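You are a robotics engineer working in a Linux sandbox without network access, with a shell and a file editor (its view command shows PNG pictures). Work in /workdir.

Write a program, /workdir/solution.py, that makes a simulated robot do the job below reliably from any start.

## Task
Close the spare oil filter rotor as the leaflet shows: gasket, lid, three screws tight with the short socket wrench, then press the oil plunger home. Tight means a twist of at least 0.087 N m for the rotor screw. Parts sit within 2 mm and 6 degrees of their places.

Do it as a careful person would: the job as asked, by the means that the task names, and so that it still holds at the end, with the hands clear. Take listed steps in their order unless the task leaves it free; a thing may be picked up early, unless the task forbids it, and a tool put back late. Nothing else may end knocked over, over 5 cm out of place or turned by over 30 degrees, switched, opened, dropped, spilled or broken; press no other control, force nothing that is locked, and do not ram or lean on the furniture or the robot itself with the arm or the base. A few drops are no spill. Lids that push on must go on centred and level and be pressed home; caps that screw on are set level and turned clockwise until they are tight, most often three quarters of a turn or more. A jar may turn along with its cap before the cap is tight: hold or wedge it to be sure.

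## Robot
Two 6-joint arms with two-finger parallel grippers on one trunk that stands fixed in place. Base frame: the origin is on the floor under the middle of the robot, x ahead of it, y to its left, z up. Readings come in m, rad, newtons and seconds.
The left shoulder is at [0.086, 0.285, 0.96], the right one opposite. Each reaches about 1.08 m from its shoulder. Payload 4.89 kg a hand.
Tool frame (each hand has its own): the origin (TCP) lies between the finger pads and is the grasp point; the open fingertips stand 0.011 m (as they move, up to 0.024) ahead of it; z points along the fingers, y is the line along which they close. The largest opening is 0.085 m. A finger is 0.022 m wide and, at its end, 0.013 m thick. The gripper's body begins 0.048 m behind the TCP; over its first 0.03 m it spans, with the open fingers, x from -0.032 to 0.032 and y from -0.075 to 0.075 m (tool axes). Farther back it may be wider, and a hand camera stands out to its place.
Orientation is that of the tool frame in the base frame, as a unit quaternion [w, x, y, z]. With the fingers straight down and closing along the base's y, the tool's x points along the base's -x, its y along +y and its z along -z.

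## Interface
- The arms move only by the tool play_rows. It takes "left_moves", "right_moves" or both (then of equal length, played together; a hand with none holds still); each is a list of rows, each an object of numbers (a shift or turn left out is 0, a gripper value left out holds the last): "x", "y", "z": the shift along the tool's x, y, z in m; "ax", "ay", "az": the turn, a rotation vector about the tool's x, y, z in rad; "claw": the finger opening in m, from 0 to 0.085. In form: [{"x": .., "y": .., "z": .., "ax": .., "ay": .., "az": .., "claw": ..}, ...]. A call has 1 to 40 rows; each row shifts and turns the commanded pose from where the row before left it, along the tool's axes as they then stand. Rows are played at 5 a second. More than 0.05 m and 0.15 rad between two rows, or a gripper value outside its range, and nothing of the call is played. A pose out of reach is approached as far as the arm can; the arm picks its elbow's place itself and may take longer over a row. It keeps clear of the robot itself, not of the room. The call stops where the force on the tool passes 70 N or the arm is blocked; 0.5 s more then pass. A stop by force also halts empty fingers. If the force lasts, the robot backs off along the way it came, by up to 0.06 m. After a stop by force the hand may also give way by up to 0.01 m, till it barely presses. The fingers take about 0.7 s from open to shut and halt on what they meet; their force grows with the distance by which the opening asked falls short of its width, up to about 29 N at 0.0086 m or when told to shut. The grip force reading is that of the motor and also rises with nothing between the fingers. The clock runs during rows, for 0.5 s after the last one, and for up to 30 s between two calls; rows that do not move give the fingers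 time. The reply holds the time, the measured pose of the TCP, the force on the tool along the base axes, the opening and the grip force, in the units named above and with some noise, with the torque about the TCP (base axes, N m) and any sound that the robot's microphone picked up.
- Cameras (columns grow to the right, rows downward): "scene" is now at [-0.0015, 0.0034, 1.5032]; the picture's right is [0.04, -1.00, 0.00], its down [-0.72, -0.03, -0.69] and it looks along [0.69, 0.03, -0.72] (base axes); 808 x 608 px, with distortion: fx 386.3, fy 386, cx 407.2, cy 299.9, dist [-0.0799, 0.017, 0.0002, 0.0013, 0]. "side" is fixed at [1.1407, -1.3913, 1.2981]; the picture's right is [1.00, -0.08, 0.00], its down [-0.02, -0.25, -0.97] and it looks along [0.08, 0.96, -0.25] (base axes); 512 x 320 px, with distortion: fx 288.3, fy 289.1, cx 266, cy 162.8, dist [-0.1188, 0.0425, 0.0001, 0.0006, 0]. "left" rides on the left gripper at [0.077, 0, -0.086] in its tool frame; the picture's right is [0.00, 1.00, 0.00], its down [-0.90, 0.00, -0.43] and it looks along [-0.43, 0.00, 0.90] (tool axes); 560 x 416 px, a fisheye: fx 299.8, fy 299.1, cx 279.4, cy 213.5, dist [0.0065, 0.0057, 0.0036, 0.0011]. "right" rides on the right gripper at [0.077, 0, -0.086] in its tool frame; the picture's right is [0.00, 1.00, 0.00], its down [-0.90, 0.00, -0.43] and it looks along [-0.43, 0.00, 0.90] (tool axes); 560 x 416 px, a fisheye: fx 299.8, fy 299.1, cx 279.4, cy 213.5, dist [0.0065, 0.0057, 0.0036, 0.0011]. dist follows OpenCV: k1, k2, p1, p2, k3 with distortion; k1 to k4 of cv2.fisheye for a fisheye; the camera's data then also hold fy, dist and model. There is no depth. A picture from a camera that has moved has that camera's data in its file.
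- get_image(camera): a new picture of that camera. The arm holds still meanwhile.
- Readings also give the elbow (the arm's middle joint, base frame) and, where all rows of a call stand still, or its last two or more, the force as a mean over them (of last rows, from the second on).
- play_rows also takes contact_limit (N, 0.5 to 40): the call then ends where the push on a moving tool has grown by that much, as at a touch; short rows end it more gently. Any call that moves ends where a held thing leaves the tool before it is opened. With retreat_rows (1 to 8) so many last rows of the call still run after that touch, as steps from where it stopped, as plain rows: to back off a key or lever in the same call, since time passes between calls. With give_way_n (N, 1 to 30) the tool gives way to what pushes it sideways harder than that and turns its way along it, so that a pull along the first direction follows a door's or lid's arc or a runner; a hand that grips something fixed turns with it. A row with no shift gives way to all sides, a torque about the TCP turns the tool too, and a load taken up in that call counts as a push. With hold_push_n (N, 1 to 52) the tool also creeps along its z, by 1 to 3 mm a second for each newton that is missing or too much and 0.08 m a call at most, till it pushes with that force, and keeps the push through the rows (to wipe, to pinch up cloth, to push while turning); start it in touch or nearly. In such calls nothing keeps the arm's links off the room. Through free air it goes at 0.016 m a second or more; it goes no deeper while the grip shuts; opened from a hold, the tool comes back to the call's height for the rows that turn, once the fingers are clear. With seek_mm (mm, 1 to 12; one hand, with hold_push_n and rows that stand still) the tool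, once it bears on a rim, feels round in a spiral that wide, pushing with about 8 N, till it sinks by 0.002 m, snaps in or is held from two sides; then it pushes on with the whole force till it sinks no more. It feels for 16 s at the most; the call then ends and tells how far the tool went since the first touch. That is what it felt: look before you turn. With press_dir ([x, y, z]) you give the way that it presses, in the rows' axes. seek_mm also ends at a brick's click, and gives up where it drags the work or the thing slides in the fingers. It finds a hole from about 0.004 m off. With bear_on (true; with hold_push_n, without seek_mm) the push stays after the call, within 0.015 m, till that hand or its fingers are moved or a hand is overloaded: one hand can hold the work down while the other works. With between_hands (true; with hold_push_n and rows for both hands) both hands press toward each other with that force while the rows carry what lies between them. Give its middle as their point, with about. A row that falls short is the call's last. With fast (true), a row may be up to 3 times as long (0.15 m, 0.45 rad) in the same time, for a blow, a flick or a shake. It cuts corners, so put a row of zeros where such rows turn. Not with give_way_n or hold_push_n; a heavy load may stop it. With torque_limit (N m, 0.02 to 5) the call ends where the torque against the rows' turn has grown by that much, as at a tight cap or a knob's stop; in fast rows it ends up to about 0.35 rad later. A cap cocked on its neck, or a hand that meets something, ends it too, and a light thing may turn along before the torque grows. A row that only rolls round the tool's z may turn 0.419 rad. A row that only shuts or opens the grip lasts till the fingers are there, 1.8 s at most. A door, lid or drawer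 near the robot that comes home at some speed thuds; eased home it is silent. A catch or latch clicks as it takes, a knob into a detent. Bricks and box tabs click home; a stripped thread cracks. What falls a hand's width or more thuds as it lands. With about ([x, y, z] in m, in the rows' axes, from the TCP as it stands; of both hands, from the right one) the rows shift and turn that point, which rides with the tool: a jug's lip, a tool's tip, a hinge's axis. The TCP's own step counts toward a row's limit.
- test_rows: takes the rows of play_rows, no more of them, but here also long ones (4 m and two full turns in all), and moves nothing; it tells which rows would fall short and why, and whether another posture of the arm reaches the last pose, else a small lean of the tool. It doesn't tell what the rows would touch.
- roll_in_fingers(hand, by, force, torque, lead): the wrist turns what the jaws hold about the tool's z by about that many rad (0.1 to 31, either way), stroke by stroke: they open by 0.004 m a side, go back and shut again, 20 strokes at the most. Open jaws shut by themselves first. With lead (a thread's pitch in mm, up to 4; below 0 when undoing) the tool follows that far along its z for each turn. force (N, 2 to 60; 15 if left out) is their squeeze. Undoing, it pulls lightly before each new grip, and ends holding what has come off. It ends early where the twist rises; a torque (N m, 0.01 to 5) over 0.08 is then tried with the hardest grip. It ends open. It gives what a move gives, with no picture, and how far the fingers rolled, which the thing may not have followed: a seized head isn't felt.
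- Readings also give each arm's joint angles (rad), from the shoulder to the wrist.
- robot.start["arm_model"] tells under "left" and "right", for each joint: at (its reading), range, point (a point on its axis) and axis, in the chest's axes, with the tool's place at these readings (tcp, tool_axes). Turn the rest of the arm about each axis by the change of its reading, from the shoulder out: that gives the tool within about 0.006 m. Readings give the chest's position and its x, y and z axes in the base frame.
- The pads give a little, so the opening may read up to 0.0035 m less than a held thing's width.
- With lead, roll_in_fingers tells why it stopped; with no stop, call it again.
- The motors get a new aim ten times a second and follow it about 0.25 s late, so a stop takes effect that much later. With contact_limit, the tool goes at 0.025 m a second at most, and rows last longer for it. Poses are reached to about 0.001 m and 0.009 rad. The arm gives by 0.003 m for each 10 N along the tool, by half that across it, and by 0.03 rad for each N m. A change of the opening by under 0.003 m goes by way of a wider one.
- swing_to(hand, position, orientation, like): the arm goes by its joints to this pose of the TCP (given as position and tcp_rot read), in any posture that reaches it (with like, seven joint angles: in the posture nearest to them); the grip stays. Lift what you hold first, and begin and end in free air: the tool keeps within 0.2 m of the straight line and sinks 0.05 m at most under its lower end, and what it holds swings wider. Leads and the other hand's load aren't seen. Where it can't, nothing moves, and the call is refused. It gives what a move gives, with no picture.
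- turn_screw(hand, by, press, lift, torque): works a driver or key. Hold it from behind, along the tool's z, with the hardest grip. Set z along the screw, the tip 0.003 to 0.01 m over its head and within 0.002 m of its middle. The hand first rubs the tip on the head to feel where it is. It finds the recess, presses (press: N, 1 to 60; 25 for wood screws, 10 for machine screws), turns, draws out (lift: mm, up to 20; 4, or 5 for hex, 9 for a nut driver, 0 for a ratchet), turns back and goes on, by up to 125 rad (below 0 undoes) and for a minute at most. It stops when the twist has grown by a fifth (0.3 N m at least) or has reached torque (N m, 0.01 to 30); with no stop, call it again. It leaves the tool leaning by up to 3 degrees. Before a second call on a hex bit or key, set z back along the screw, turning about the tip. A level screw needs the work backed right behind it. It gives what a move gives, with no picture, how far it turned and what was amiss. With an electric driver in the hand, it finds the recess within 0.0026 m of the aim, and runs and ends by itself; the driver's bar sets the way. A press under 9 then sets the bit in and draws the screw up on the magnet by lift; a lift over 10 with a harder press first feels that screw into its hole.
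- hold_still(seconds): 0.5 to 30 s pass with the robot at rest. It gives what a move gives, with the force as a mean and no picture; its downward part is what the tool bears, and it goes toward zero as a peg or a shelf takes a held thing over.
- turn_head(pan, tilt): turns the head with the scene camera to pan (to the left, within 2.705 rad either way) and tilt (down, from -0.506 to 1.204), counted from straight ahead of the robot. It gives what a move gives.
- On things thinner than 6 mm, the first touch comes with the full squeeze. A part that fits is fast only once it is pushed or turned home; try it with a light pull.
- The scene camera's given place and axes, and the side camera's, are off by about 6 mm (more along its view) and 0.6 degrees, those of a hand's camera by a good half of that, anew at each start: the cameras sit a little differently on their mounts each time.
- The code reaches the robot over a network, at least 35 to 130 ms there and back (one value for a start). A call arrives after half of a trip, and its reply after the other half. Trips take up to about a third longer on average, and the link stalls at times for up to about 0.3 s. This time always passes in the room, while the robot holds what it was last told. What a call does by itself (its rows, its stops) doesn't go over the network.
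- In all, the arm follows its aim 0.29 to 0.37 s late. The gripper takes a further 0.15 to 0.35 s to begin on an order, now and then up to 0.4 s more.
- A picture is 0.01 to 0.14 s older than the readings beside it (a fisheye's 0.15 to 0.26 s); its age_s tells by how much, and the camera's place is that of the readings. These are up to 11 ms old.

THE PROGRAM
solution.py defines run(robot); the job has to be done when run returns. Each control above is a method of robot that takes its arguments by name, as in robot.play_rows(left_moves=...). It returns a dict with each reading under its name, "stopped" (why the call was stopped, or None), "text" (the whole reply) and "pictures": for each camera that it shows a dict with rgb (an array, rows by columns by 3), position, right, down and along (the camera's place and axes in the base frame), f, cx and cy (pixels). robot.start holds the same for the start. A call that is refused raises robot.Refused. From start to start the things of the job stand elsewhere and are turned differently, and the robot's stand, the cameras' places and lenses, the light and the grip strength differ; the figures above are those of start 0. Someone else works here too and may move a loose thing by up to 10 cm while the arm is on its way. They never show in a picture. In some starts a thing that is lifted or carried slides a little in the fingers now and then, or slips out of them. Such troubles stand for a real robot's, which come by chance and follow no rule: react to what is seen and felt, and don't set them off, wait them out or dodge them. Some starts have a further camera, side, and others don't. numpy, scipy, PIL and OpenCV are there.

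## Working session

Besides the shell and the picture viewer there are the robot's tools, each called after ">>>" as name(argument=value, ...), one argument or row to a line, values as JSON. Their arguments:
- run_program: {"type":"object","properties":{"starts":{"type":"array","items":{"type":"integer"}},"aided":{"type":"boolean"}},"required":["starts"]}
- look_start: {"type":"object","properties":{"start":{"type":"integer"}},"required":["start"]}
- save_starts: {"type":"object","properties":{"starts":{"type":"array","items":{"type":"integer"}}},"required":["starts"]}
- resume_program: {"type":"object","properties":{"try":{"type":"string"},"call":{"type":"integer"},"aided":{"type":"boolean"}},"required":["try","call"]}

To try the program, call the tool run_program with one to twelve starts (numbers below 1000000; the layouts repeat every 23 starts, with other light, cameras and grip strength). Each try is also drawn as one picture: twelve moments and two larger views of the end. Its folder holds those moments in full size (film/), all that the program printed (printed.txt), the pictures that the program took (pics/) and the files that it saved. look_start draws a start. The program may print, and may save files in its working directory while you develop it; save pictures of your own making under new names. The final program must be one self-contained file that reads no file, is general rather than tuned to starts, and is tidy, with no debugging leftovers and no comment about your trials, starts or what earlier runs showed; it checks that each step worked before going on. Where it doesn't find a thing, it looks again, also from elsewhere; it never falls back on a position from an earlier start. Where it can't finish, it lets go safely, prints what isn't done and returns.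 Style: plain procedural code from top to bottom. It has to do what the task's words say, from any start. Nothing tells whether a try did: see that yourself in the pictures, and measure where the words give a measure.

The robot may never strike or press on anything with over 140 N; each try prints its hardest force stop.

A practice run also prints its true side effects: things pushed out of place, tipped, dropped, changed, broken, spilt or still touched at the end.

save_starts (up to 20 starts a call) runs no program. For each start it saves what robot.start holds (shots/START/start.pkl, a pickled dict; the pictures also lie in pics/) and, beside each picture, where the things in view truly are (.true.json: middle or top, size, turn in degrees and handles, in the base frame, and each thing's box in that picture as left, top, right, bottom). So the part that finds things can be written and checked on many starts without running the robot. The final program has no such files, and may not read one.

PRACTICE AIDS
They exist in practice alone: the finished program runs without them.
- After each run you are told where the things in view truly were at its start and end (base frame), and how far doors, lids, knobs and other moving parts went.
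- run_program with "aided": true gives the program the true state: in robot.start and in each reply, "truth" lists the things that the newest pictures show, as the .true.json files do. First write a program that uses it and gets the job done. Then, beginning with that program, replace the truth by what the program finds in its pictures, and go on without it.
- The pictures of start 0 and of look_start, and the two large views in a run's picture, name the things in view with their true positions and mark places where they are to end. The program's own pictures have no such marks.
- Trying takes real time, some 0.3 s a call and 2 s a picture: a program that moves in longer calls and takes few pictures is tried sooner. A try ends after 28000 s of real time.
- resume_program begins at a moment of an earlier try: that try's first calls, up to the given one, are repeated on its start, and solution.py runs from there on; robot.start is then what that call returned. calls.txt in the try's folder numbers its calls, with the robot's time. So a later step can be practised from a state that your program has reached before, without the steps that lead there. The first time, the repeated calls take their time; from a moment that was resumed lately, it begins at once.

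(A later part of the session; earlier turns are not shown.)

```bash
cd /workdir; sed -n 216,423p src/d_find.py; cat src/e_plan.py
```

```text
            return (TABLE,)
        return (TABLE,) if tilt else (BLOCK_FLOOR, BLOCK_TOP)
    if gap(place, state["rotor"][0]) < 0.037:
        return (FACE if kind == "gasket" else FACE - 0.002,)
    if kind == "gasket":
        return TABLE, TABLE + 0.012
    ground = height_under(place + 0.005 * heading(np.arange(8) * np.pi / 4)).max()
    return (TABLE, 0.748) if ground > 0.745 else (TABLE,)


def refined(views, layers, origin, axes, may_lean):
    """The pose of a large part made exact; it is taken to lean only where that fits clearly better."""
    level = leaning = origin, axes, 0.0
    for size in (1.0, 0.3):
        spin = [(0.0, 0.03 * size * UP)]
        lean = [(0.003 * size, 0.0 * UP)] + [(0.0, 0.07 * size * way) for way in np.eye(3)[:2]]
        level = polish(views, layers, *level[:2], spin, 0.0005)
        if may_lean:
            leaning = polish(views, layers, *leaning[:2], spin + lean, 0.0005)
    note("lean?", round(level[2], 3), round(leaning[2], 3), round(leaning[1][2, 2], 4), quiet=True)  #D
    return max(level, (*leaning[:2], leaning[2] / 1.06), key=lambda pose: pose[2])


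def locate(kind, views, place, tilts):
    """The part of this kind near this place, in the pose that fits the views best."""
    spins, span, grain, least, handicap = SEARCHES[kind]
    parts = []
    for tilt in tilts:
        ways = np.linspace(0, 2 * np.pi, max(16, 2 * len(spins)), endpoint=False) if tilt % 180 else spins
        for level in levels_at(kind, place, tilt):
            poses = [resting(kind, place, level, tipped(tilt, way)) for way in ways]
            layers = look_of(dict(kind=kind, axes=poses[0][1]))
            origin, axes, fit = match(views, layers, poses, span, grain)
            if kind not in SMALL and fit > 0.7 * least:
                origin, axes, fit = refined(views, layers, origin, axes, kind in DISCS or tilt)
            parts.append(dict(kind=kind, origin=origin, axes=axes, fit=fit - handicap * (tilt > 0), views=views))
    return max(parts, key=lambda part: part["fit"])


def look_of(part):
    return LOOKS["stray screw" if "stray" in part else part["kind"] + " outline" * bool(fallen(part))]


def mean_tints(views, centre, radius):
    """The usual tints of a level ring in these views; zero if none of them shows it."""
    seen = np.vstack([colours(view, centre + radius * heading(np.arange(12) * np.pi / 6)[None]) for view in views])
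    return np.zeros(3) if np.isnan(seen).all() else np.nanmedian(tints(seen), (1, 2))


def believable(part):
    """Whether a part fits its pictures well and has the right colours in and around it."""
    radius, z, least, most = COLOURS[part["kind"]]
    inside = mean_tints(part["views"], part["origin"] + z * part["axes"][:, 2], radius)
    part["inside"] = inside  #D
    if part["fit"] < LEAST_FIT[part["kind"]] or (inside < least).any() or (inside > most).any():
        return False
    if part["kind"] not in SMALL or "stray" in part:
        return True
    light, red, blue = mean_tints(part["views"], middle(part), 0.011)
    buried = height_under(middle(part)) > TABLE + 0.01 and part["origin"][2] < TABLE + 0.02
    return light > -0.8 and red - blue < 0.35 and not buried


def strays(views):
    """What may be screws that have fallen over on the fitted lid."""
    for angle in np.arange(12) * np.pi / 6:
        place = at_height(state["rotor"][0], LID_TOP) + 0.026 * heading(angle)
        close = best_views(views, place + 0.008 * UP, 4)
        if len(close) >= 2:
            poses = [resting("screw", place, LID_TOP, tipped(71 * (k > 0), k * np.pi / 6)) for k in range(13)]
            origin, axes, fit = match(close, LOOKS["stray screw"], poses, 0.007, 0.0004)
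            yield dict(kind="screw", origin=origin, axes=axes, fit=fit - 0.15, views=close, stray=True)


def likely_parts(kind, views, tilts, near=None):
    """What may be parts of a kind that are not known yet, the clearest first."""
    rotor, parts = state["rotor"][0], []
    allowed = gap(BENCH, rotor) > 0.042
    if near is not None:
        allowed &= gap(BENCH, near) < 0.14
    for part in state["parts"]:
        allowed &= gap(BENCH, middle(part)) > (0.039 if part["kind"] in DISCS else 0.009)
    if kind in SMALL:
        parts += strays(views) if kind == "screw" and fitted("lid") else []
        places = candidates(kind, views, allowed & (state["heights"] < TABLE + 0.01), 30)
        views = [without_wood(view) for view in views]
    elif kind in DISCS:
        places = list(candidates(kind, views, allowed, 3))
        places += list(rotor + 0.014 * heading(np.arange(4) * np.pi / 2)) if kind in state["last seen"] else []
    else:
        places = [near] if near is not None else BENCH[50:160:55, 110:520:55].reshape(-1, 3)
    for place in places:
        close = best_views(views, at_height(place, max(height_under(place), 0.755)), 4)
        if len(close) >= 2:
            parts.append(locate(kind, close, place, tilts))
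            note("candidate", kind, parts[-1]["origin"], parts[-1]["axes"][2, 2], parts[-1]["fit"], believable(parts[-1]), quiet=True)  #D
    distinct = []
    for part in sorted(parts, key=promise, reverse=True):
        others = distinct + [other for other in state["parts"] if other["kind"] not in DISCS]
        if all(gap(middle(part), middle(other)) > 0.008 for other in others):
            distinct.append(part)
    return distinct


def find(kind, views, count, tilts=(0,), near=None):
    return [part for part in likely_parts(kind, views, tilts, near)[:count] if believable(part)]


def survey():
    """Pictures of the whole bench from both hands."""
    views = []
    for hand in HANDS:
        withdraw(hand)
    for x, left_y, right_y, yaw in ((0.7, 0.1, -0.36, 0.0), (0.7, 0.32, -0.13, 0.0),
                                    (0.83, 0.3, -0.1, 1.57), (0.83, 0.1, -0.3, 1.57)):
        move_both({hand: (np.array([x, y, CLEAR]), attitude(SIDE[hand] * yaw))
                   for hand, y in zip(HANDS, (left_y, right_y))}, claw=0.0)
        views += [look(hand) for hand in HANDS]
    return views


def views_around(place):
    """Pictures of a place from three sides, taken from above everything."""
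    hand, views = nearest_hand(place), []
    for yaw in (1.4, 0.0, -1.4):
        axes = attitude(arm_heading(hand, place) + yaw)
        travel(hand, *drawn_in(hand, at_height(place - 0.035 * axes[:, 0], CLEAR), axes), claw=0.0)
        views.append(look(hand))
    return views


def views_of_rotor(hand, place):
    """Close pictures of the rotor from five sides."""
    views, outward = [], bearing(place - state["arms"][hand]["point"][0])
    travel(hand, *drawn_in(hand, at_height(place + [-0.04, 0.04 * SIDE[hand], 0.0], CLEAR), DOWN), claw=0.0)
    for yaw, pitch, roll, ahead in ((0.0, 0.5, 0.0, (0.03, 0.0, 0.1)), (1.2, 0.0, 0.0, (0.035, 0.0, 0.05)),
                                    (0.0, 0.0, 0.35, (0.04, 0.0, 0.06)), (-1.2, 0.0, 0.0, (0.035, 0.0, 0.05)),
                                    (0.0, -0.15, 0.0, (0.05, 0.02, 0.08))):
        axes = attitude(yaw + outward / 2, pitch, roll * SIDE[hand])
        move(hand, *drawn_in(hand, place - axes @ ahead, axes))
        views.append(look(hand))
    return views


def find_near(kind, place):
    """Looks at a place from close by; a part that shows off to one side gets a second look."""
    for _ in range(2):
        found = find(kind, views_around(place), 1, TILTS[kind], place)
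        if not found or gap(middle(found[0]), place) < 0.05:
            break
        place = middle(found[0])
    return found


def places_to_look(kind, near):
    """First a likely place, then the best guesses from a new survey of the whole bench."""
    if near is not None:
        yield near
    yield from map(middle, likely_parts(kind, survey(), TILTS[kind])[:3])


def search(kind, near=None):
    """Looks for a part that is not known till it has a clear find, or else takes the best one."""
    found = []
    for place in places_to_look(kind, near):
        found = sorted(found + find_near(kind, place), key=promise, reverse=True)
        if found and promise(found[0]) > 1 + 1.45 * LEAST_FIT[kind]:
            break
    if not found:
        raise Snag(f"no {kind} was found")
    note("search", kind, found[0]["origin"], found[0]["axes"][:, 2], found[0]["fit"], "stray" in found[0])  #D
    state["parts"].append(found[0])
    return found[0]


def wrench_in_block(views):
    for place in candidates("wrench", views, True, 3):
        for wrench in find("wrench", views_around(place), 1, near=place):
            return wrench
    raise Snag("the wrench was not found")


def study_bench():
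    """Finds the rotor, the fixtures and the loose parts."""
    views = survey()
    places = candidates("rotor", views, BENCH[..., 0] < 0.86, 1)
    if not len(places):
        raise Snag("the rotor was not found")
    place = at_height(places[0], FACE)
    close = [view for hand in HANDS for view in views_of_rotor(hand, place)]
    state["heights"] = np.full(BENCH.shape[:2], TABLE)
    state["rotor"] = calibrate(close, best_views(views, place, 4), place)
    state["parts"] = []
    for kind in DISCS:
        state["parts"] += find(kind, views + close, 1)
    state["parts"].append(wrench_in_block(views))
    state["block"] = state["parts"][-1]["origin"], state["parts"][-1]["axes"]
    fixtures = fixture_heights(views + close[::5])
    fixtures[gap(BENCH, state["rotor"][0]) < 0.06] = TABLE
    for part in state["parts"]:
        if part["kind"] == "lid":
            fixtures[gap(BENCH, part["origin"]) < 0.044] = TABLE
        if part["kind"] == "gasket":
            near = gap(BENCH, part["origin"]) < 0.058
            fixtures[near] = stand_heights(views, part)[near]
    state["heights"] = np.maximum.reduce([leaflet_heights(views), fixtures, rotor_heights(views)])
    state["parts"] += find("plunger", views + close, 1, (0, 30))
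    state["parts"] += find("screw", views + close, 3)


# ---------------------------------------------------------------- planning a grip

# A seat is a pose that a part may be given. A hold is the tool's place and axes in the axes of a part.
# A grip is a hold with the fingers' opening before and after they shut, what speaks against it, and
# its use: to "fit" the part as it is held, to "pass on" to the other hand, or to "set aside".

# Grips on the head of an upright part: the two openings, the fingertips' height over the part's foot,
# how far a ledge under the fingertips reaches, and the pitches and shifts on the pad that may be used.
HEAD_GRIPS = {
    "gasket": (0.085, 0.074, -0.0034, 0.0, (0.0,), (0.0,)),
    "lid": (0.036, 0.0204, 0.0128, 0.011, (0.0, 0.25, -0.25), (0.0,)),
    "screw": (0.02, 0.008, 0.0107, 0.0035, (0.0, 0.25, -0.25, 0.5, -0.5), (0.0, 0.005, -0.005)),
    "plunger": (0.026, 0.0146, 0.014, 0.005, (0.0, 0.25, -0.25, 0.5, -0.5), (0.0, 0.004, -0.004)),
    "wrench": (0.03, 0.0088, 0.057, 0.0, (0.0,), (0.0,)),
}
# Grips on the stem of a fallen part: the two openings, the place of the pads' edge along its axis,
# and how far the ledge next to that edge reaches.
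STEM_GRIPS = {
    "lid": (0.054, 0.0394, 0.004, 0.0),
    "screw": (0.016, 0.005, 0.0073, 0.0046),
    "plunger": (0.02, 0.009, 0.0088, 0.0058),
    "wrench": (0.026, 0.008, 0.05, 0.0),
}


def tool_at(origin, axes, grip):
    return origin + axes @ grip["hold"][0], axes @ grip["hold"][1]


def hold_of(origin, axes, position, frame):
    return (position - origin) @ axes, axes.T @ frame


def lever_of(grip):
    """The part's origin in tool axes."""
    return -grip["hold"][0] @ grip["hold"][1]


def standoff(grip):
    """How far back from a hold the fingertips are well clear of the part."""
    position, frame = grip["hold"]
    return 0.043 - ((rims(grip["kind"]) - position) @ frame[:, 2]).min()


def lowest_tip(position, axes, width):
    """Height of the fingertips' lowest corner."""
    return position[2] + fingertips(width) * axes[2, 2] - np.abs(axes[2, :2]) @ [0.011, width / 2 + 0.013]


def head_grip(kind, yaw, pitch=0.0, shift=0.0):
    wide, width, height, ledge, _, _ = HEAD_GRIPS[kind]
    frame = attitude(yaw, pitch)
    position = UP * (height + ledge * abs(np.tan(pitch))) - frame @ [shift, 0.0, fingertips(width)]
    holes_hidden = abs(wrap(yaw, THIRDS[1])) if kind == "lid" else 0.0
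    return dict(kind=kind, use="fit", hold=(position, frame), wide=wide, width=width, rest=np.eye(3),
                cost=0.012 * abs(pitch) + 0.4 * abs(shift) + 0.004 * holes_hidden)


def head_grips(part):
    """Grips on an upright part, with the fingertips no lower than the bench."""
    kind = part["kind"]
    yaws = np.arange(0, 2 * np.pi, np.pi if kind == "wrench" else np.pi / 12)
    for yaw, pitch, shift in itertools.product(yaws, *HEAD_GRIPS[kind][4:]):
        grip = head_grip(kind, yaw, pitch, shift)
        lift = max(TABLE - lowest_tip(*tool_at(part["origin"], part["axes"], grip), grip["width"]), 0.0)
        yield dict(grip, hold=(grip["hold"][0] + lift * UP, grip["hold"][1]), cost=grip["cost"] + 2 * lift)


def stem_grips(part):
    """Grips on a lying or upturned part that leave its head free for the other hand."""
    kind, origin, axes = part["kind"], part["origin"], part["axes"]
    wide, width, edge, ledge = STEM_GRIPS[kind]
    rise = axes[2, 2]
    if rise < -0.7:
        holds = [((edge - fingertips(width)) * UP, turn(UP * yaw)) for yaw in np.arange(12) * np.pi / 6]
    else:
        way = unit(at_height(axes[:, 2], 0.0))
        corner = origin + edge * axes[:, 2] - ledge * abs(rise) * way
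        corner[2] = max(corner[2] - 0.004, surface(part)[:, 2].min() + 0.001)
        position = corner - 0.011 * way + fingertips(width) * UP
        holds = [hold_of(origin, axes, position, attitude(bearing(side * way)))
                 for side in ((1, -1) if rise < 0.2 else (1,))]
    for hold in holds:
        yield dict(kind=kind, use="pass on", hold=hold, wide=wide, width=width, rest=axes, cost=0.0)


def pinches(part):
    """Grips on a small part from any side, only good for carrying it to where there is more room."""
    kind, origin, axes = part["kind"], part["origin"], part["axes"]
    points, head = surface(part), origin + 0.7 * length(kind) * axes[:, 2]
    for yaw, pitch, shift in itertools.product(np.arange(24) * np.pi / 12, (0.0, 0.2, -0.2, 0.45, -0.45),
                                               (0.0, 0.007, -0.007)):
        frame = attitude(yaw, pitch)
        across = (points - head) @ frame[:, 1]
        position = head + frame @ [shift, (across.min() + across.max()) / 2, 0.0]
        position += frame[:, 2] * (points[:, 2].min() + 0.001 - lowest_tip(position, frame, 0.0)) / frame[2, 2]
        depth = (position - head) @ frame[:, 2] + fingertips(0.0)
        askew = abs(np.sin(2 * np.arccos(np.clip(axes[:, 2] @ frame[:, 1], -1, 1))))
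        if depth > 0.0:
            yield dict(kind=kind, use="set aside", hold=hold_of(origin, axes, position, frame),
                       wide=np.ptp(across) + 0.008, width=0.006, rest=axes,
                       cost=0.011 + 0.003 * askew + 0.3 * abs(shift) + 2 * max(0.003 - depth, 0.0))


def grips_for(part):
    if "stray" not in part:
        yield from stem_grips(part) if fallen(part) else head_grips(part)
    if part["kind"] in SMALL:
        yield from pinches(part)


def obstacles(place, without):
    """Points on all that stands near this place, save one part."""
    heights, distance = state["heights"], gap(BENCH, place)
    tops = BENCH + UP * heights[..., None]
    wide = (BENCH + UP * ndimage.maximum_filter(heights, 3)[..., None])[::3, ::3]
    points = [tops[(distance < 0.06) & (heights > TABLE)],
              wide[(np.abs(distance[::3, ::3] - 0.14) < 0.08) & (wide[..., 2] > TABLE)]]
    beside = ndimage.minimum_filter(heights, 3)
    for z in np.arange(TABLE + 0.006, 0.84, 0.006):
        points.append(BENCH[(distance < 0.06) & (heights > z) & (beside < z)] + UP * z)
    points += [surface(part) for part in state["parts"] if part is not without
               and gap(part["origin"], place) < 0.22]
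    return np.vstack(points + [place - UP])


def clearance(points, position, axes, grip):
    """How near the hand comes to any of the points on its way along the fingers to this pose."""
    local = np.float32((points - position) @ axes)
    local[:, 1] = np.abs(local[:, 1])
    boxes = np.float32(np.vstack([hand_boxes(grip["wide"]), hand_boxes(grip["width"])[:1]]))
    boxes[:, 0, 2] = -1.0
    outside = np.maximum(boxes[:, None, 0] - local, local - boxes[:, None, 1])
    return float((np.linalg.norm(np.maximum(outside, 0), axis=-1) + np.minimum(outside.max(-1), 0)).min())


def passes(position, axes, grip):
    """Whether a hand and its load have room at this pose."""
    points = obstacles(position, None)
    load = position + (rims(grip["kind"]) - grip["hold"][0]) @ grip["hold"][1] @ axes.T
    below = gap(points, load.mean(0)) < gap(load, load.mean(0)).max() + 0.02
    return clearance(points, position, axes, grip) > 0.014 and (points[below, 2] < load[:, 2].min() - 0.016).all()


def carrying_height(hand, goal):
    """The lowest safe height for the held part's way, so that it would not fall far."""
    for height in np.arange(0.84, CLEAR, 0.012):
        way = poses_between(hand, raised(hand, *pose(hand), height), raised(hand, *goal, height), 12)
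        if all(passes(position, axes, state["held"][hand]) for position, axes in way):
            return height
    return CLEAR


def wrist_turn(hand, position, axes):
    return abs(split(hand, position, axes)[0] - arm_heading(hand, position))


def best_seat(hand, part, grip, seats):
    """A seat that this hand reaches with room to spare; the groups of seats are tried in order."""
    for group in seats:
        points, options = obstacles(group[0][0], part), []
        for seat in group:
            tool = tool_at(*seat, grip)
            room = clearance(points, *tool, grip)
            if room > 0.0:
                options.append((min(room, 0.012) - 0.0005 * wrist_turn(hand, *tool), seat, tool))
        for _, seat, (position, axes) in sorted(options, key=lambda option: -option[0]):
            if reachable(hand, position + 0.02 * UP, axes):
                return seat
    return None


def serves(hand, part, grip, seats):
    """Whether a part that is taken with this grip can go on to one of the seats."""
    if not seats or grip["use"] == "set aside":
        return True
    if grip["use"] == "pass on":
        hand, grip = OTHER[hand], head_grip(part["kind"], 0.0)
    return best_seat(hand, part, grip, seats) is not None


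def plan_grip(part, seats):
    """The hand and the grip that leave the most room and let the part reach a seat, with their merit."""
    points, options = obstacles(middle(part), part), []
    for grip in grips_for(part):
        position, axes = tool_at(part["origin"], part["axes"], grip)
        room = clearance(points, position, axes, grip)
        failures = sum(abs(axes[:, 1] @ closing) > 0.92 for closing in misses_at(part))
        for hand in HANDS:
            stretch = gap(position, state["arms"][hand]["point"][0])
            if room > -0.002 and axes[2, 2] < -0.8 and stretch < 1.1:
                awkward = 0.0004 * wrist_turn(hand, position, axes) + 0.003 * stretch
                options.append((min(room, 0.012) - grip["cost"] - 0.006 * failures - awkward, hand, grip))
    for merit, hand, grip in sorted(options, key=lambda option: -option[0]):
        if reachable(hand, *tool_at(part["origin"], part["axes"], grip)) and serves(hand, part, grip, seats):
            note("plan", part["kind"], hand, grip["use"], "room", round(1e3 * clearance(points, *tool_at(part["origin"], part["axes"], grip), grip), 1), "tool", *tool_at(part["origin"], part["axes"], grip)[1].T[[0, 2]].round(2), quiet=True)  #D
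            return merit, hand, grip
    return -np.inf, None, None


def seats_at(origin, axes, count):
    """The same seat, turned about the upright in this many ways."""
    return [(origin, turn(UP * 2 * np.pi * k / count) @ axes) for k in range(count)]


def seats_on_rotor(place, z, count):
    return seats_at(at_height(place, z), state["rotor"][1], count)
```

```bash
cd /workdir; cat src/f_steps.py
```

```text
# ---------------------------------------------------------------- holding a part

def forget(part):
    state["parts"] = [other for other in state["parts"] if other is not part]
    state["last seen"][part["kind"]] = middle(part)


def loose(kind):
    """The known parts of a kind that are not fitted yet; looks for one if there is none."""
    parts = [part for part in state["parts"] if part["kind"] == kind and not part.get("fitted")]
    return parts or [search(kind, state["last seen"].get(kind))]


def pose_in(hand):
    """The pose of the part that a hand holds."""
    (position, frame), grip = pose(hand), state["held"][hand]
    return position + frame @ lever_of(grip), frame @ grip["hold"][1].T


def note_pose(hand, origin, axes):
    state["held"][hand]["hold"] = hold_of(origin, axes, *pose(hand))


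def holding(hand):
    return hand in state["held"] and opening(hand) > state["held"][hand]["width"] - 0.003


def check_hold(hand):
    if not holding(hand):
        raise Snag(f"the {state['held'][hand]['kind']} has left the fingers")


def give_up_grip(hand, why):
    """Ends a try in which the grip proved of no use; the next try will take the part anew."""
    state["held"][hand]["use"] = "set aside"
    raise Snag(f"the {state['held'][hand]['kind']} {why}")


def shut_on(hand, part, grip):
    settle(hand, *tool_at(part["origin"], part["axes"], grip), tolerance=(0.0006, 0.0008, 0.0003))
    play(hand, [{"claw": grip["width"] - 0.005 if part["kind"] == "gasket" else 0.0}])
    note("shut", part["kind"], round(opening(hand) * 1e3, 1), (pose(hand)[0] - tool_at(part["origin"], part["axes"], grip)[0]) @ pose(hand)[1] * 1e3)  #D
    part["felt"] = opening(hand)


def onto_flats(hand, screw, grip):
    """A screw pivots in a grip across the corners of its head, so this takes it by the flats instead."""
    points, options = obstacles(middle(screw), None), []
    for twelfth in turn(np.outer([1, -1], UP * np.pi / 6)):
        turned = dict(grip, hold=(twelfth @ grip["hold"][0], twelfth @ grip["hold"][1]), wide=0.015)
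        tool = tool_at(screw["origin"], screw["axes"], turned)
        options.append((clearance(points, *tool, turned) if reachable(hand, *tool) else -1.0, turned))
    room, turned = max(options, key=lambda option: option[0])
    if room < -0.001:
        return grip
    play(hand, [{"claw": turned["wide"]}])
    shut_on(hand, screw, turned)
    return dict(turned, wide=grip["wide"])


def grasp(hand, part, grip):
    """Closes in on a part along the fingers and shuts them; returns whether they hold it."""
    position, axes = tool_at(part["origin"], part["axes"], grip)
    move(hand, position - (standoff(grip) - 0.006) * axes[:, 2], axes)
    if feel(hand, position - 0.001 * axes[:, 2] - pose(hand)[0], 0.002, 4.0):
        note("blocked", part["kind"], (pose(hand)[0] - position) * 1e3)  #D
        return False
    shut_on(hand, part, grip)
    if (part["kind"], grip["use"]) == ("screw", "fit") and 0.0086 < opening(hand) < 0.0098:
        grip = onto_flats(hand, part, grip)
    if not -0.003 < opening(hand) - grip["width"] < (0.02 if grip["use"] == "set aside" else 0.0018):
        play(hand, [{"claw": grip["wide"]}])
        return False
    position, axes = tool_at(part["origin"], part["axes"], grip)
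    shift = (pose(hand)[0] - position) @ axes * [1, 0, 1]
    state["held"][hand] = dict(grip, hold=(grip["hold"][0] + grip["hold"][1] @ shift, grip["hold"][1]))
    return True


def let_go(hand):
    """Opens the fingers; returns the part, which is taken to stay where it is."""
    origin, axes = pose_in(hand)
    grip = state["held"].pop(hand)
    state["last seen"][grip["kind"]] = origin
    play(hand, [{"claw": grip["wide"]}])
    return dict(kind=grip["kind"], origin=origin, axes=axes)


def inspect(hand):
    """The other hand's camera measures how a part really sits in the fingers."""
    observer, kind = OTHER[hand], state["held"][hand]["kind"]
    frame, plane = tilted(hand, 0.0), tilted(observer, SIDE[observer] * np.pi / 2)
    spot, half = at_height(free_spot(), 0.92), length(kind) / 2
    position = spot - frame @ (lever_of(state["held"][hand]) + half * state["held"][hand]["hold"][1][2])
    travel(hand, position - (0.07 + 2 * half) * frame[:, 2], frame)
    move(observer, spot - plane @ [0.055, 0.0, 0.05 + half], plane, claw=0.0)
    backdrop = look(observer)
    move(hand, position, frame)
    view = silhouette(look(observer), backdrop)
    blank_out(view, hand)
    origin, axes = pose_in(hand)
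    pivot = pose(hand)[0] + 0.016 * frame[:, 2]
    for slack, span, grain in ((0.6, 0.01 + half / 4, 0.0006), (0.09, 0.003, 0.0003), (0.018, 0.001, 0.0002)):
        turns = turn(np.linspace(-slack, slack, 25)[:, None] * frame[:, 1])
        poses = [(pivot + each @ (origin - pivot), each @ axes) for each in turns]
        origin, axes, fit = match([view], [(LIGHT, SOLIDS[kind])], poses, span, grain, plane)
    note("inspect", kind, (origin - pose_in(hand)[0]) @ pose(hand)[1] * 1e3, np.degrees(rotation_vector(axes @ pose_in(hand)[1].T) @ pose(hand)[1])[1], round(fit, 2))  #D
    check(dict(kind=kind, origin=origin, axes=axes), "inspected")  #D
    if fit > 0.15:
        note_pose(hand, origin, axes)
    back_off(observer, 0.08)
    check_hold(hand)


def offer(hand):
    """Turns the head of the held part toward the other hand."""
    headward = state["held"][hand]["hold"][1][2]
    if headward[2] > 0.7:
        frame = turn(0.6 * SIDE[hand] * UP) @ tilted(hand, SIDE[hand] * np.pi / 2, np.pi / 2)
        move(hand, at_height(pose(hand)[0], 1.0), frame)
    else:
        frames = [tilted(hand, yaw) for yaw in (np.pi / 2, -np.pi / 2)]
        move(hand, pose(hand)[0], max(frames, key=lambda frame: frame[2] @ headward))


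def hand_over(giver):
    """Stands up a part that is held by its stem: the other hand takes it by its head."""
    taker, kind = OTHER[giver], state["held"][giver]["kind"]
    inspect(giver)
    offer(giver)
    origin, axes = pose_in(giver)
    grips = [head_grip(kind, yaw) for yaw in np.arange(0, 2 * np.pi, np.pi if kind == "wrench" else np.pi / 6)]
    away = pose(giver)[1][:, 2] + [-0.2, 0.0, 0.2]
    grip = max(grips, key=lambda grip: axes @ grip["hold"][1][:, 0] @ away)
    move(taker, *tool_at(origin + (standoff(grip) + 0.04) * axes[:, 2], axes, grip), claw=grip["wide"])
    if not grasp(taker, dict(kind=kind, origin=origin, axes=axes), grip):
        back_off(taker, standoff(grip) + 0.04)
        give_up_grip(giver, "was not passed on")
    let_go(giver)
    back_off(giver, 0.08)
    note("handed over", opening(taker))  #D
    inspect(taker)
    return taker


# ---------------------------------------------------------------- setting down

# For each part's hole: its depth, and the push with which the part is felt into it.
HOLES = {"lid": (0.004, 0), "screw": (0.0047, 5), "plunger": (0.01, 8), "wrench": (0.036, 8)}


def measure_disc_in(hand):
    """Measures how the gasket or the lid is shifted and turned in the fingers."""
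    kind, (origin, axes) = state["held"][hand]["kind"], pose_in(hand)
    found, turned, fit = fit_disc([look(hand)], kind, origin, 0.008, axes, 0.3)
    note("in hand", kind, (found - origin) @ pose(hand)[1] * 1e3, np.degrees(rotation_vector(turned @ axes.T)[2]), round(fit, 3))  #D
    check(dict(kind=kind, origin=found, axes=turned), "in hand")  #D
    if fit > LEAST_FIT[kind]:
        note_pose(hand, found, turned)


def carry(hand, seats, height):
    """Brings the held part to this height over the best of the seats; returns that seat."""
    grip = state["held"][hand]
    seat = best_seat(hand, None, grip, seats)
    if seat is None:
        give_up_grip(hand, "cannot be brought to its place")
    goal = tool_at(seat[0] + height * UP, seat[1], grip)
    note("carry", grip["kind"], carrying_height(hand, goal), quiet=True)  #D
    travel(hand, *goal, height=carrying_height(hand, goal))
    check_hold(hand)
    if grip["kind"] in DISCS and grip["use"] == "fit":
        measure_disc_in(hand)
    return seat


def aim(hand, origin, axes):
    """Brings the held part exactly to this pose."""
    grip = state["held"][hand]
    settle(hand, *tool_at(origin, axes, grip), lever_of(grip), (0.0005, 0.0005, 0.001))


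def lower(hand, height, force=2.5):
    """Lowers the held part till it touches or its foot is at this height; returns the foot's height."""
    feel(hand, UP * (height - pose_in(hand)[0][2]), 0.001, force)
    return pose_in(hand)[0][2]


def set_aside(hand, seats=()):
    """Puts the held part on the bare bench, turned so that it can go on to the seats; returns the place."""
    kind, rest = state["held"][hand]["kind"], state["held"][hand]["rest"]
    spot = free_spot()
    poses = [resting(kind, spot, TABLE, turn(UP * yaw) @ rest) for yaw in np.arange(12) * np.pi / 6]
    poses.sort(key=lambda pose: -plan_grip(dict(kind=kind, origin=pose[0], axes=pose[1]), seats)[0])
    origin, _ = carry(hand, [[pose] for pose in poses], 0.02)
    lower(hand, origin[2] - 0.004)
    let_go(hand)
    withdraw(hand)
    note("set aside", kind, origin)  #D
    return spot


def ease_in(hand, seat):
    """Lowers the lid by light touches, which do not drag the gasket; returns whether it went in."""
    for offset in np.r_[np.zeros((2, 3)), 0.001 * heading(np.arange(5) * 2.5)]:
        aim(hand, seat[0] + offset + 0.009 * UP, seat[1])
        proud = lower(hand, seat[0][2] - 0.002) - seat[0][2]
        note("touch", "lid", offset[:2] * 1e3, (pose_in(hand)[0] - seat[0]) * 1e3)  #D
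        check_hold(hand)
        if proud < 0.002:
            return True
    return False


def feel_in(hand, seat):
    """Seeks the hole in a small spiral; returns whether the held part went in."""
    kind = state["held"][hand]["kind"]
    depth, push = HOLES[kind]
    aim(hand, seat[0] + (depth + 0.006) * UP, seat[1])
    for _ in range(4 if kind == "wrench" else 2):
        play(hand, [{}] * 3, hold_push_n=push, seek_mm=3, press_dir=(-UP @ pose(hand)[1]).tolist())
        note("seek", kind, (pose_in(hand)[0] - seat[0]) * 1e3, str(state["now"]["stopped"])[-110:-45])  #D
        check_hold(hand)
        if kind == "screw":
            if feel(hand, 0.007 * UP, 0.001, 3.0):  # its thread has caught, so it resists a light pull
                return True
        elif pose_in(hand)[0][2] - seat[0][2] < 0.45 * depth:
            return True
    return False


def insert(hand, seats):
    """Puts the held part into the hole at one of the seats; returns that seat."""
    kind = state["held"][hand]["kind"]
    for index in range(3):
        if index:
            inspect(hand)
        seat = carry(hand, seats, HOLES[kind][0] + 0.018)
        if (ease_in if kind == "lid" else feel_in)(hand, seat):
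            return seat
        position, axes = pose(hand)
        move(hand, position + (HOLES[kind][0] + 0.015) * UP, axes)
    give_up_grip(hand, "did not go into its hole")


def release(hand, seat):
    """Lets go of a part in its seat; returns the part with a picture of it."""
    distance = standoff(state["held"][hand])
    part = dict(let_go(hand), origin=seat[0], axes=seat[1])
    back_off(hand, distance + 0.005)
    return dict(part, views=[look(hand)])


def record(part):
    forget(part)
    state["parts"].append(dict(part, fitted=True))
    check(part, "set")  #D


# ---------------------------------------------------------------- picking up

def still_there(part, view):
    """Checks a part's place in a close picture and makes it more exact."""
    kind, origin, axes = part["kind"], part["origin"], part["axes"]
    layers = LOOKS["wrench hub"] if kind == "wrench" and not fallen(part) else look_of(part)
    seen, _, fit = match([view], layers, [(origin, axes)], 0.005, 0.0003)
    note("still_there", kind, (seen - origin)[:2] * 1e3, round(fit, 2), quiet=True)  #D
    if fit < 0.75 * LEAST_FIT[kind] or gap(seen, origin) > 0.0025:
        return False
    spin = 0.005 if kind in DISCS else 0.04 if kind in SMALL and fallen(part) else 0.0
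    steps = [(0.0, spin * UP)] if spin else []
    part["origin"], part["axes"], _ = polish([view] + part["views"][:2], layers, origin, axes, steps, 0.0003)
    return True


def take(hand, part, grip):
    """Tries one grip on a part; where that fails, it finds out how the part lies now."""
    kind, (position, axes) = part["kind"], tool_at(part["origin"], part["axes"], grip)
    travel(hand, position - standoff(grip) * axes[:, 2], axes, claw=grip["wide"])
    seen = still_there(part, look(hand)) or bool(misses_at(part))
    check(part, "before")  #D
    forget(part)
    if seen and grasp(hand, part, grip):
        return
    if kind in SMALL and grip["use"] == "fit" and abs(part.pop("felt", 0.0) - STEM_GRIPS[kind][1]) < 0.001:
        back_off(hand)
        state["parts"].append(dict(part, origin=2 * middle(part) - part["origin"], axes=part["axes"] @ DOWN))
    else:
        state["misses"].append((middle(part), seen * axes[:, 1]))
        search(kind, middle(part))


def pick_up(kind, seats):
    """Takes a part of this kind so that it can go to one of the seats; returns the hand."""
    for _ in range(8):
        for hand, grip in list(state["held"].items()):
            if grip["kind"] == kind and grip["use"] != "set aside":
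                return hand if grip["use"] == "fit" else hand_over(hand)
            search(grip["kind"], set_aside(hand, seats if grip["kind"] == kind else ()))
        plans = [(*plan_grip(part, seats), part) for part in loose(kind)]
        _, hand, grip, part = max(plans, key=lambda plan: plan[0])
        if hand is None:
            forget(part)
            state["misses"].append((middle(part), np.zeros(3)))
            raise Snag(f"the {kind} is out of reach")
        take(hand, part, grip)
    raise Snag(f"the {kind} could not be picked up")


# ---------------------------------------------------------------- gasket and lid

def as_laid(part):
    """The gasket or lid on the rotor as its pictures show it, and the shift and turn that it lacks."""
    kind, (centre, holes) = part["kind"], state["rotor"]
    origin, axes, fit = fit_disc(part["views"], kind, part["origin"], 0.012)
    spin = wrap(bearing(holes[:, 0]) - bearing(axes[:, 0]), THIRDS[1])
    note("laid", kind, (origin - centre)[:2] * 1e3, round(-np.degrees(spin), 2), round(fit, 2))  #D
    check(dict(kind=kind, origin=origin, axes=axes), "laid")  #D
    if fit < LEAST_FIT[kind]:
        raise Snag(f"the {kind} does not lie on the rotor")
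    return dict(part, origin=origin, axes=axes), at_height(centre - origin, 0.0), spin


def in_line(shift, spin):
    return gap(shift, 0.0) < 0.0015 and abs(spin) < 0.028


def line_up(hand, gasket):
    """Slides the gasket on the rotor under the fingertips till its holes are in line."""
    for _ in range(5):
        gasket, shift, spin = as_laid(gasket)
        if in_line(shift, spin):
            return record(gasket)
        ahead = arm_heading(hand, gasket["origin"])
        frame = attitude(ahead + wrap(bearing(shift) - ahead, np.pi))
        move(hand, gasket["origin"] + (fingertips(0.044) + 0.0135) * UP, frame, claw=0.044)
        feel(hand, -0.016 * UP, 0.001, 2.5)
        here = pose(hand)[0]
        path = [(here + share * shift, turn(share * spin * UP) @ frame) for share in np.linspace(0, 1, 13)]
        play(hand, [{}] * 3 + rows_through(path) + [{}], hold_push_n=5)
        back_off(hand)
        gasket.update(origin=state["rotor"][0], views=[look(hand)])
    raise Snag("the gasket does not lie in its place")


def line_up_again(hand, gasket):
    """Takes a fresh look at a gasket that is known to be on the rotor, and lines it up."""
    forget(gasket)
    travel(hand, *drawn_in(hand, gasket["origin"] + 0.06 * UP, attitude(0.0)), claw=0.085)
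    line_up(hand, dict(gasket, views=[look(hand)]))


def fit_gasket():
    centre = state["rotor"][0]
    if not state["held"] and gap(loose("gasket")[0]["origin"], centre) < 0.026:
        return line_up_again(nearest_hand(centre), loose("gasket")[0])
    seats = [seats_on_rotor(centre, FACE + 0.0065, 3)]
    hand = pick_up("gasket", seats)
    origin, axes = carry(hand, seats, 0.018)
    aim(hand, origin + 0.01 * UP, axes)
    aim(hand, at_height(origin, lower(hand, origin[2])), axes)
    line_up(hand, release(hand, (centre, axes)))


def fit_lid():
    if not fitted("gasket"):
        fit_gasket()
    seats = [seats_on_rotor(state["rotor"][0], FACE - 0.004, 3)]
    hand = pick_up("lid", seats)
    if state["again"]:
        line_up_again(OTHER[hand], fitted("gasket")[0])
    lid, shift, spin = as_laid(release(hand, insert(hand, seats)))
    if not in_line(shift, spin):
        state["parts"].append(lid)
        raise Snag("the lid's holes are not in line")
    record(lid)


# ---------------------------------------------------------------- screws and plunger

def empty_holes():
    """The bolt holes without a screw, the farthest first."""
    holes = sorted(holes_of(*state["rotor"]), key=lambda hole: -hole[0])
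    return [hole for hole in holes if all(gap(hole, screw["origin"]) > 0.01 for screw in fitted("screw"))]


def note_screw_in(hole, views):
    """Records the screw in this hole, if the views show one standing upright in it."""
    origin, axes, fit = match(views, LOOKS["screw"], [(hole, np.eye(3))], 0.003, 0.0003)
    bare = match(views, LOOKS["hole"], [(at_height(hole, LID_TOP), np.eye(3))], 0.002, 0.0003)[2]
    note("in hole?", (origin - hole)[:2] * 1e3, round(fit, 2), round(bare, 2))  #D
    if fit > LEAST_FIT["screw"] and bare < 1.8 * fit and gap(origin, hole) < 0.0013:
        record(dict(kind="screw", origin=hole, axes=axes))


def fit_screws():
    if state["again"] and not state["held"]:
        views = views_around(state["rotor"][0])
        for hole in empty_holes():
            note_screw_in(hole, views)
    while empty_holes():
        seats = [seats_on_rotor(hole, FACE, 24) for hole in empty_holes()]
        hand = pick_up("screw", seats)
        record(release(hand, insert(hand, seats)))
        note("screw done")  #D


def fit_plunger():
    seats = [seats_on_rotor(state["rotor"][0], FACE + 0.01, 24)]
    hand = pick_up("plunger", seats)
    seat = insert(hand, seats)
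    note("plunger down", (pose_in(hand)[0] - seat[0]) * 1e3)  #D
    plunger = release(hand, seat)
    state["parts"].append(plunger)
    top = seat[0] + length("plunger") * UP
    move(hand, top + (fingertips(0.0) + 0.015) * UP, attitude(split(hand, *pose(hand))[0]), claw=0.0)
    touched = feel(hand, -0.019 * UP, 0.002, 4.0)
    if touched:
        play(hand, [{}] * 8, hold_push_n=20)
    proud = pose(hand)[0][2] - fingertips(0.0) - top[2]
    note("plunger pressed", touched, proud * 1e3)  #D
    back_off(hand)
    snapshot(hand, "plunger set")  #D
    if not touched or abs(proud) > 0.002:
        plunger["origin"] = seat[0] + max(proud, 0.0) * UP
        raise Snag("the plunger is not home")
    record(plunger)
```

```bash
cd /workdir; cat src/g_wrench.py src/h_run.py src/x_debug.py; cat ev.sh lg.sh sc.sh; cat t31.py
```

```text
# ---------------------------------------------------------------- the wrench

STROKE = np.radians(300)  # five flats of the screw's head
TIGHT = 0.15  # N m; well above the 0.087 asked for, as the reading is noisy


def twist(hand):
    """The torque with which the screw resists a clockwise turn."""
    return float(state["now"][hand + "_wrist_torque"] @ pose_in(hand)[1][:, 2])


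def steady_twist(hand):
    readings = []
    for _ in range(4):
        order("hold_still", seconds=0.5)
        readings.append(twist(hand))
    return np.mean(readings)


def spin(hand, angle, **limits):
    """Turns the held wrench clockwise about its own axis while pressing it on the screw."""
    (origin, axes), grip = pose_in(hand), state["held"][hand]
    turns = np.linspace(0.0, -angle, int(abs(angle) / 0.145) + 2)
    rows = rows_through([tool_at(origin, axes @ turn(UP * each), grip) for each in turns])
    return play(hand, rows + [{}], hold_push_n=6, **limits)


def stance(hand, top):
    """The wrench's axes at the start of a stroke; it leans only if the arm would not reach."""
    grip = state["held"][hand]
    upright = turn(UP * (arm_heading(hand, top) + STROKE / 2 - bearing(-grip["hold"][1][:, 0])))
    inward = unit(at_height(state["arms"][hand]["point"][0] - top, 0.0))
    for lean in np.arange(0.0, 0.16, 0.008):
        axes = turn(lean * np.cross(UP, inward)) @ upright
        if all(reachable(hand, *tool_at(top + 0.009 * UP, axes @ turn(-UP * STROKE * share), grip))
               for share in (0.0, 0.5, 1.0)):
            return axes
    raise Snag("a screw is out of the wrench's reach")


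def wind_back(hand, axes):
    """Lifts the socket off the screw and rolls the wrist back to the start of a stroke."""
    position, frame = pose(hand)
    angle = split(hand, position, axes @ state["held"][hand]["hold"][1])[0] - split(hand, position, frame)[0]
    count = int(abs(angle) / 0.41) + 1
    play(hand, [{"z": -0.006}] * 2 + [{}] + [{"az": float(-angle / count)}] * count)


def draw_tight(hand):
    """Turns on in small steps, as far as the wrist allows; returns whether the screw is tight."""
    tight = False
    for _ in range(10):
        if tight or split(hand, *pose(hand))[0] - arm_heading(hand, pose(hand)[0]) < -2.75:
            break
        spin(hand, 0.14)
        first = twist(hand)  #D
        tight = twist(hand) > TIGHT - 0.02 and steady_twist(hand) > TIGHT
        note("torque", round(first, 2), round(twist(hand), 2), state["now"][hand + "_joint angles"][6], tight, quiet=True)  #D
    for _ in range(4):
        spin(hand, -0.07)
        if twist(hand) < 0.06:
            break
    return tight


def run_down(hand, screw):
    """Turns one screw stroke by stroke; returns whether it got tight."""
    top = screw["origin"] + 0.0157 * UP
    axes = stance(hand, top)
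    travel(hand, *drawn_in(hand, *tool_at(top + 0.02 * UP, axes, state["held"][hand])))
    tight = False
    for _ in range(10):
        aim(hand, top + 0.008 * axes[:, 2], axes)
        play(hand, [{}] * 5, hold_push_n=6)
        height = pose_in(hand)[0][2] - top[2]
        if not -0.011 < height < 0.003:
            note("wrench height", (pose_in(hand)[0] - top) * 1e3)  #D
            break
        tight = spin(hand, STROKE, torque_limit=0.15) and draw_tight(hand)
        note("stroke", round(height * 1e3, 1), (pose_in(hand)[0] - top) * 1e3, np.array(state["now"][hand + "_wrist_torque"]), tight, quiet=True)  #D
        if tight:
            break
        wind_back(hand, axes)
    back_off(hand, 0.015)
    return tight


def tighten_screws():
    hand = pick_up("wrench", [])
    inspect(hand)
    for screw in fitted("screw"):
        for _ in range(5):
            screw["tight"] = screw.get("tight") or run_down(hand, screw)
            if screw["tight"]:
                break
            inspect(hand)
        else:
            raise Snag("a screw did not get tight")


def put_wrench_back():
    hand = pick_up("wrench", [])
    origin, axes = state["block"]
    views = views_around(origin)
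    mouth, _, fit = match(views, LOOKS["block"], [(at_height(origin, BLOCK_TOP), axes)], 0.008, 0.0003)
    note("mouth", (mouth - origin) * 1e3, fit)  #D
    seats = seats_at(at_height(mouth if fit > 0.3 else origin, BLOCK_FLOOR), axes, 2)
    seat = insert(hand, [seats[:1], seats[1:]])
    wrench = release(hand, seat)
    hub, _, fit = match(wrench["views"], LOOKS["wrench hub"], [seat], 0.008, 0.0003)
    note("hub", (hub - seat[0]) * 1e3, fit)  #D
    if fit < 0.75 * LEAST_FIT["wrench"]:
        raise Snag("the wrench does not stand in its block")
    record(wrench)


# ---------------------------------------------------------------- the job

STEPS = (
    (study_bench, "finding the rotor and its parts"),
    (fit_gasket, "laying the gasket"),
    (fit_lid, "fitting the lid"),
    (fit_screws, "setting the screws in"),
    (tighten_screws, "tightening the screws"),
    (put_wrench_back, "putting the wrench back"),
    (fit_plunger, "pressing the plunger home"),
)


def recover():
    """Takes stock after a snag: a part that has left the fingers will be looked for again."""
    order("hold_still", seconds=1.0)
    for hand in HANDS:
        if hand in state["held"] and not holding(hand):
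            let_go(hand)
        if hand not in state["held"]:
            play(hand, [{"claw": min(opening(hand) + 0.006, 0.085)}])
        withdraw(hand)


def attempt(step, count):
    """Runs a step, and again after each snag; returns whether it worked."""
    for index in range(count):
        try:
            state["again"] = index > 0
            if state["again"]:
                recover()
            dump(step.__name__)  #D
            step()
            note("done", step.__name__)  #D
            return True
        except (Snag, state["robot"].Refused) as snag:
            print("Snag:", snag)
            note("SNAG", step.__name__, str(snag)[:90])  #D
    return False


def clear_away():
    """Sets down on the bench whatever is still held, and takes both hands away."""
    for hand in list(state["held"]):
        set_aside(hand)
    for hand in HANDS:
        withdraw(hand)
    move_both({hand: parked(hand) for hand in HANDS})


def run(robot):
    state.update(robot=robot, now=dict(robot.start), arms=robot.start["arm_model"], held={}, misses=[],
                 mount={hand: np.zeros(6) for hand in HANDS})
    state["last seen"] = {}
    for index, (step, _) in enumerate(STEPS):
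        if not attempt(step, 10):
            print("Not done:", ", ".join(words for _, words in STEPS[index:]))
            break
    else:
        print("The rotor is closed.")
    attempt(clear_away, 3)


# ---------------------------------------------------------------- development aids
import pickle, time, traceback
np.set_printoptions(precision=4, suppress=True, linewidth=250)
DBG = dict(calls=0, n=0, t0=time.time(), truth=[], pics=[])
NAMES = {'gasket': 'rotor gasket', 'lid': 'rotor lid', 'screw': 'rotor screw', 'plunger': 'oil plunger', 'wrench': 'short socket wrench'}
def fmt(x):
    if isinstance(x, np.ndarray): return str(np.round(x, 4 if np.abs(x).max(initial=0) < 1.2 and x.shape == (3,) and x[2] > 0.7 and x[0] > 0.5 else 2).tolist()).replace(' ', '')
    return str(round(float(x), 4)) if isinstance(x, (float, np.floating)) else str(x)
def note(*a, quiet=False):
    line = f"[c{DBG['calls']} p{DBG['n']}] " + ' '.join(map(fmt, a))
    open('log.txt', 'a').write(f"{state['now'].get('clock', 0):.0f}s/{time.time() - DBG['t0']:.0f} " + line + '\n')
    if not quiet and VERBOSE: _print(line)
VERBOSE = False
_print = print
def print(*a):
    if a[0] != 'Snag:': _print(*a)
class Quit(Exception): pass
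LIMIT = 1350
_order = order
def order(control, **arguments):
    DBG['calls'] += 1
    if state['now'].get('clock', 0) > LIMIT: raise Quit('time')
    reply = _order(control, **arguments)
    if reply.get('stopped'): note('stopped', reply['stopped'][:110], quiet=True)
    if 'sound' in reply['text'] or 'heard' in reply['text']: note('sound', [l for l in reply['text'].split('\n') if 'sound' in l or 'heard' in l], quiet=True)
    if control == 'get_image':
        h = arguments['camera']; pic = dict(reply['pictures'][h]); pic['png'] = cv2.imencode('.png', pic.pop('rgb'))[1]
        DBG['truth'] = reply.get('truth') or []; DBG['n'] += 1
        held = {k: dict(kind=v['kind'], hold=v['hold']) for k, v in state['held'].items()}
        with open('pics.pkl', 'ab') as f:
            pickle.dump(dict(pic=pic, hand=h, pose=pose(h), opening=opening(h), truth=DBG['truth'], poses={k: pose(k) for k in HANDS}, held=held, call=DBG['calls']), f)
    return reply
def snapshot(hand, tag):
    order('get_image', camera=hand); note('snapshot', tag, quiet=True)
    if hand in state['held']: check(dict(kind=state['held'][hand]['kind'], origin=pose_in(hand)[0], axes=pose_in(hand)[1]), 'held')
def check(part, tag):
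    T = [t for t in DBG['truth'] if t['name'] == NAMES[part['kind']]]
    if not T: return note('check', part['kind'], tag, 'no truth', quiet=True)
    c = middle(part); t = min(T, key=lambda t: np.linalg.norm(c - t['centre']))
    note('check', part['kind'], tag, 'truth-est', (t['centre'] - c) * 1e3, 'tilt', t['tilt'], 'yaw', t['yaw'], round(np.degrees(bearing(part['axes'][:, 0])), 1), np.array(t['centre']), quiet=True)
_look = look
def look(hand):
    view = _look(hand); view['index'] = DBG['n'] - 1 + DBG.get('base', 0); return view
def dump(tag):
    import zlib
    keep = {k: v for k, v in state.items() if k not in ('robot', 'now', 'parts')}
    keep['parts'] = [dict(p, views=[v['index'] for v in p.get('views', [])[:2]]) for p in state.get('parts', [])]
    keep['chest'] = state['now']['chest position']
    open(f"state_{DBG['calls']:04d}_{tag}.z", 'wb').write(zlib.compress(pickle.dumps(keep)))
    if tag == 'fit_gasket': note('rotor', state['rotor'][0], np.degrees(bearing(state['rotor'][1][:, 0])), [(p['kind'][0], round(p['fit'], 2)) for p in state['parts']])
_search = search
def search(kind, near=None):
    try: part = _search(kind, near)
    except Snag:
        note('truth', [(np.array(t['centre']), t['tilt'], t['yaw']) for t in DBG['truth'] if t['name'] == NAMES[kind]]); raise Quit('lost ' + kind)
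    check(part, 'found'); return part
_run = run
def run(robot):
    try: _run(robot)
    except Quit as q: note('QUIT', str(q)); print('QUIT', q)
    except Exception: note('CRASH', traceback.format_exc()); print(traceback.format_exc()[-400:])
    note('end'); print(sum('SNAG' in l for l in open('log.txt')), 'snags')
#!/bin/bash
# ev.sh run...: the unusual events
for r in "$@"; do echo "== $r"; ./lg.sh $r "plan \|torque\|stroke\| set d\|in hole\| before d\|still_there\|laid\|in hand\| done\|done \|rotor\|calibrate\|inspected\|plunger down\|hub\|mouth" | grep -v "shut screw [789]\.\|shut gasket 7[34]\|shut lid 20\|shut wrench 8\|shut plunger 14\|touch [a-z]* \[0.0,0.0\] \[[^,]*,[^,]*,-\?[01]\.\|stop row" | cut -d' ' -f2- | sed 's/check //; s/ screw / /' | cut -c1-110; done
#!/bin/bash
# lg.sh dir [grep-v pattern]
grep -v "lean?\|candidate\| settle \|snapshot\|force on the tool changed" runs/$1/log.txt | grep -v "${2:-XXXX}" | sed 's/truth-est/d/; s/stopped stopped in/stop/; s/; the commanded.*//; s/^\([0-9]*\)s\/[0-9]* \[\(c[0-9]*\) \(p[0-9]*\)\]/\1 \2\3/' | cut -c1-130
#!/bin/bash
# sc.sh run from to [n] [extra grep-v]
./lg.sh $1 "plan \|torque\|stroke\| set d\|inspected\|${5:-XXX}" | sed -n "/$2/,/$3/p" | cut -d' ' -f2- | sed 's/ screw//; s/check //; s/still_there/ST/; s/ fit_screws//' | cut -c1-100 | awk '{k=$0; sub(/^[^ ]* /,"",k); if (k!=last) print; last=k}' | head -${4:-45}
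# replay study_bench on recorded pictures
from off import *
import sys,os
np.set_printoptions(precision=2,suppress=True,linewidth=200)
g=build(*ALL,'h_run'); LOG=[]
for n in ('note','check','snapshot','dump'): g[n]=lambda *a,**k: LOG.append(a)
for n in ('move','move_both','travel','withdraw'): g[n]=lambda *a,**k: None
globals().update({k:v for k,v in g.items() if not k.startswith('__')})
NAMES = {'gasket': 'rotor gasket', 'lid': 'rotor lid', 'screw': 'rotor screw', 'plunger': 'oil plunger', 'wrench': 'short socket wrench'}
_look=g['look']
for run in sys.argv[1:]:
    E=entries(run); setup(g,int(run.split('start')[1])%23); state.update(held={},misses=[]); state['last seen']={}; it=iter(E); LOG.clear(); n=[0]
    def lk(hand):
        v=next(it); n[0]+=1
        if 'rgb' not in v['pic']: v['pic']['rgb']=cv2.imdecode(v['pic']['png'],1)
        state['robot'].v=v; return _look(v['hand'])
    g['look']=lk; t=time.time()
    try: study_bench()
    except Snag as e: print(run,'SNAG',e); continue
    T={}
    for e in E[:21]:
        for x in e['truth']: T[(x['name'],tuple(np.round(x['centre'],2)))]=x
    out=[]
    for p in state['parts']:
        x=min([x for x in T.values() if x['name']==NAMES[p['kind']]],key=lambda x:np.linalg.norm(x['centre']-middle(p)))
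        d=(x['centre']-middle(p))*1e3
        out.append(f"{p['kind'][0]} {p['fit']:.2f} {np.linalg.norm(d[:2]):.1f}/{d[2]:.1f}"+(' '+str(p['inside']) if os.environ.get('C') and p['kind'][0] in os.environ['C'] else '')+(f" LEAN{np.degrees(np.arccos(p['axes'][2,2])):.0f}(true {x['tilt']})" if p['axes'][2,2]<0.99999 else ''))
    print(run,n[0],f'{time.time()-t:.0f}s',' | '.join(out),[(l[2].round(3).tolist(),round(l[3],2),round(l[4],2)) for l in LOG if l[0]=='candidate' and l[1]=='wrench'][:2],flush=True)
```

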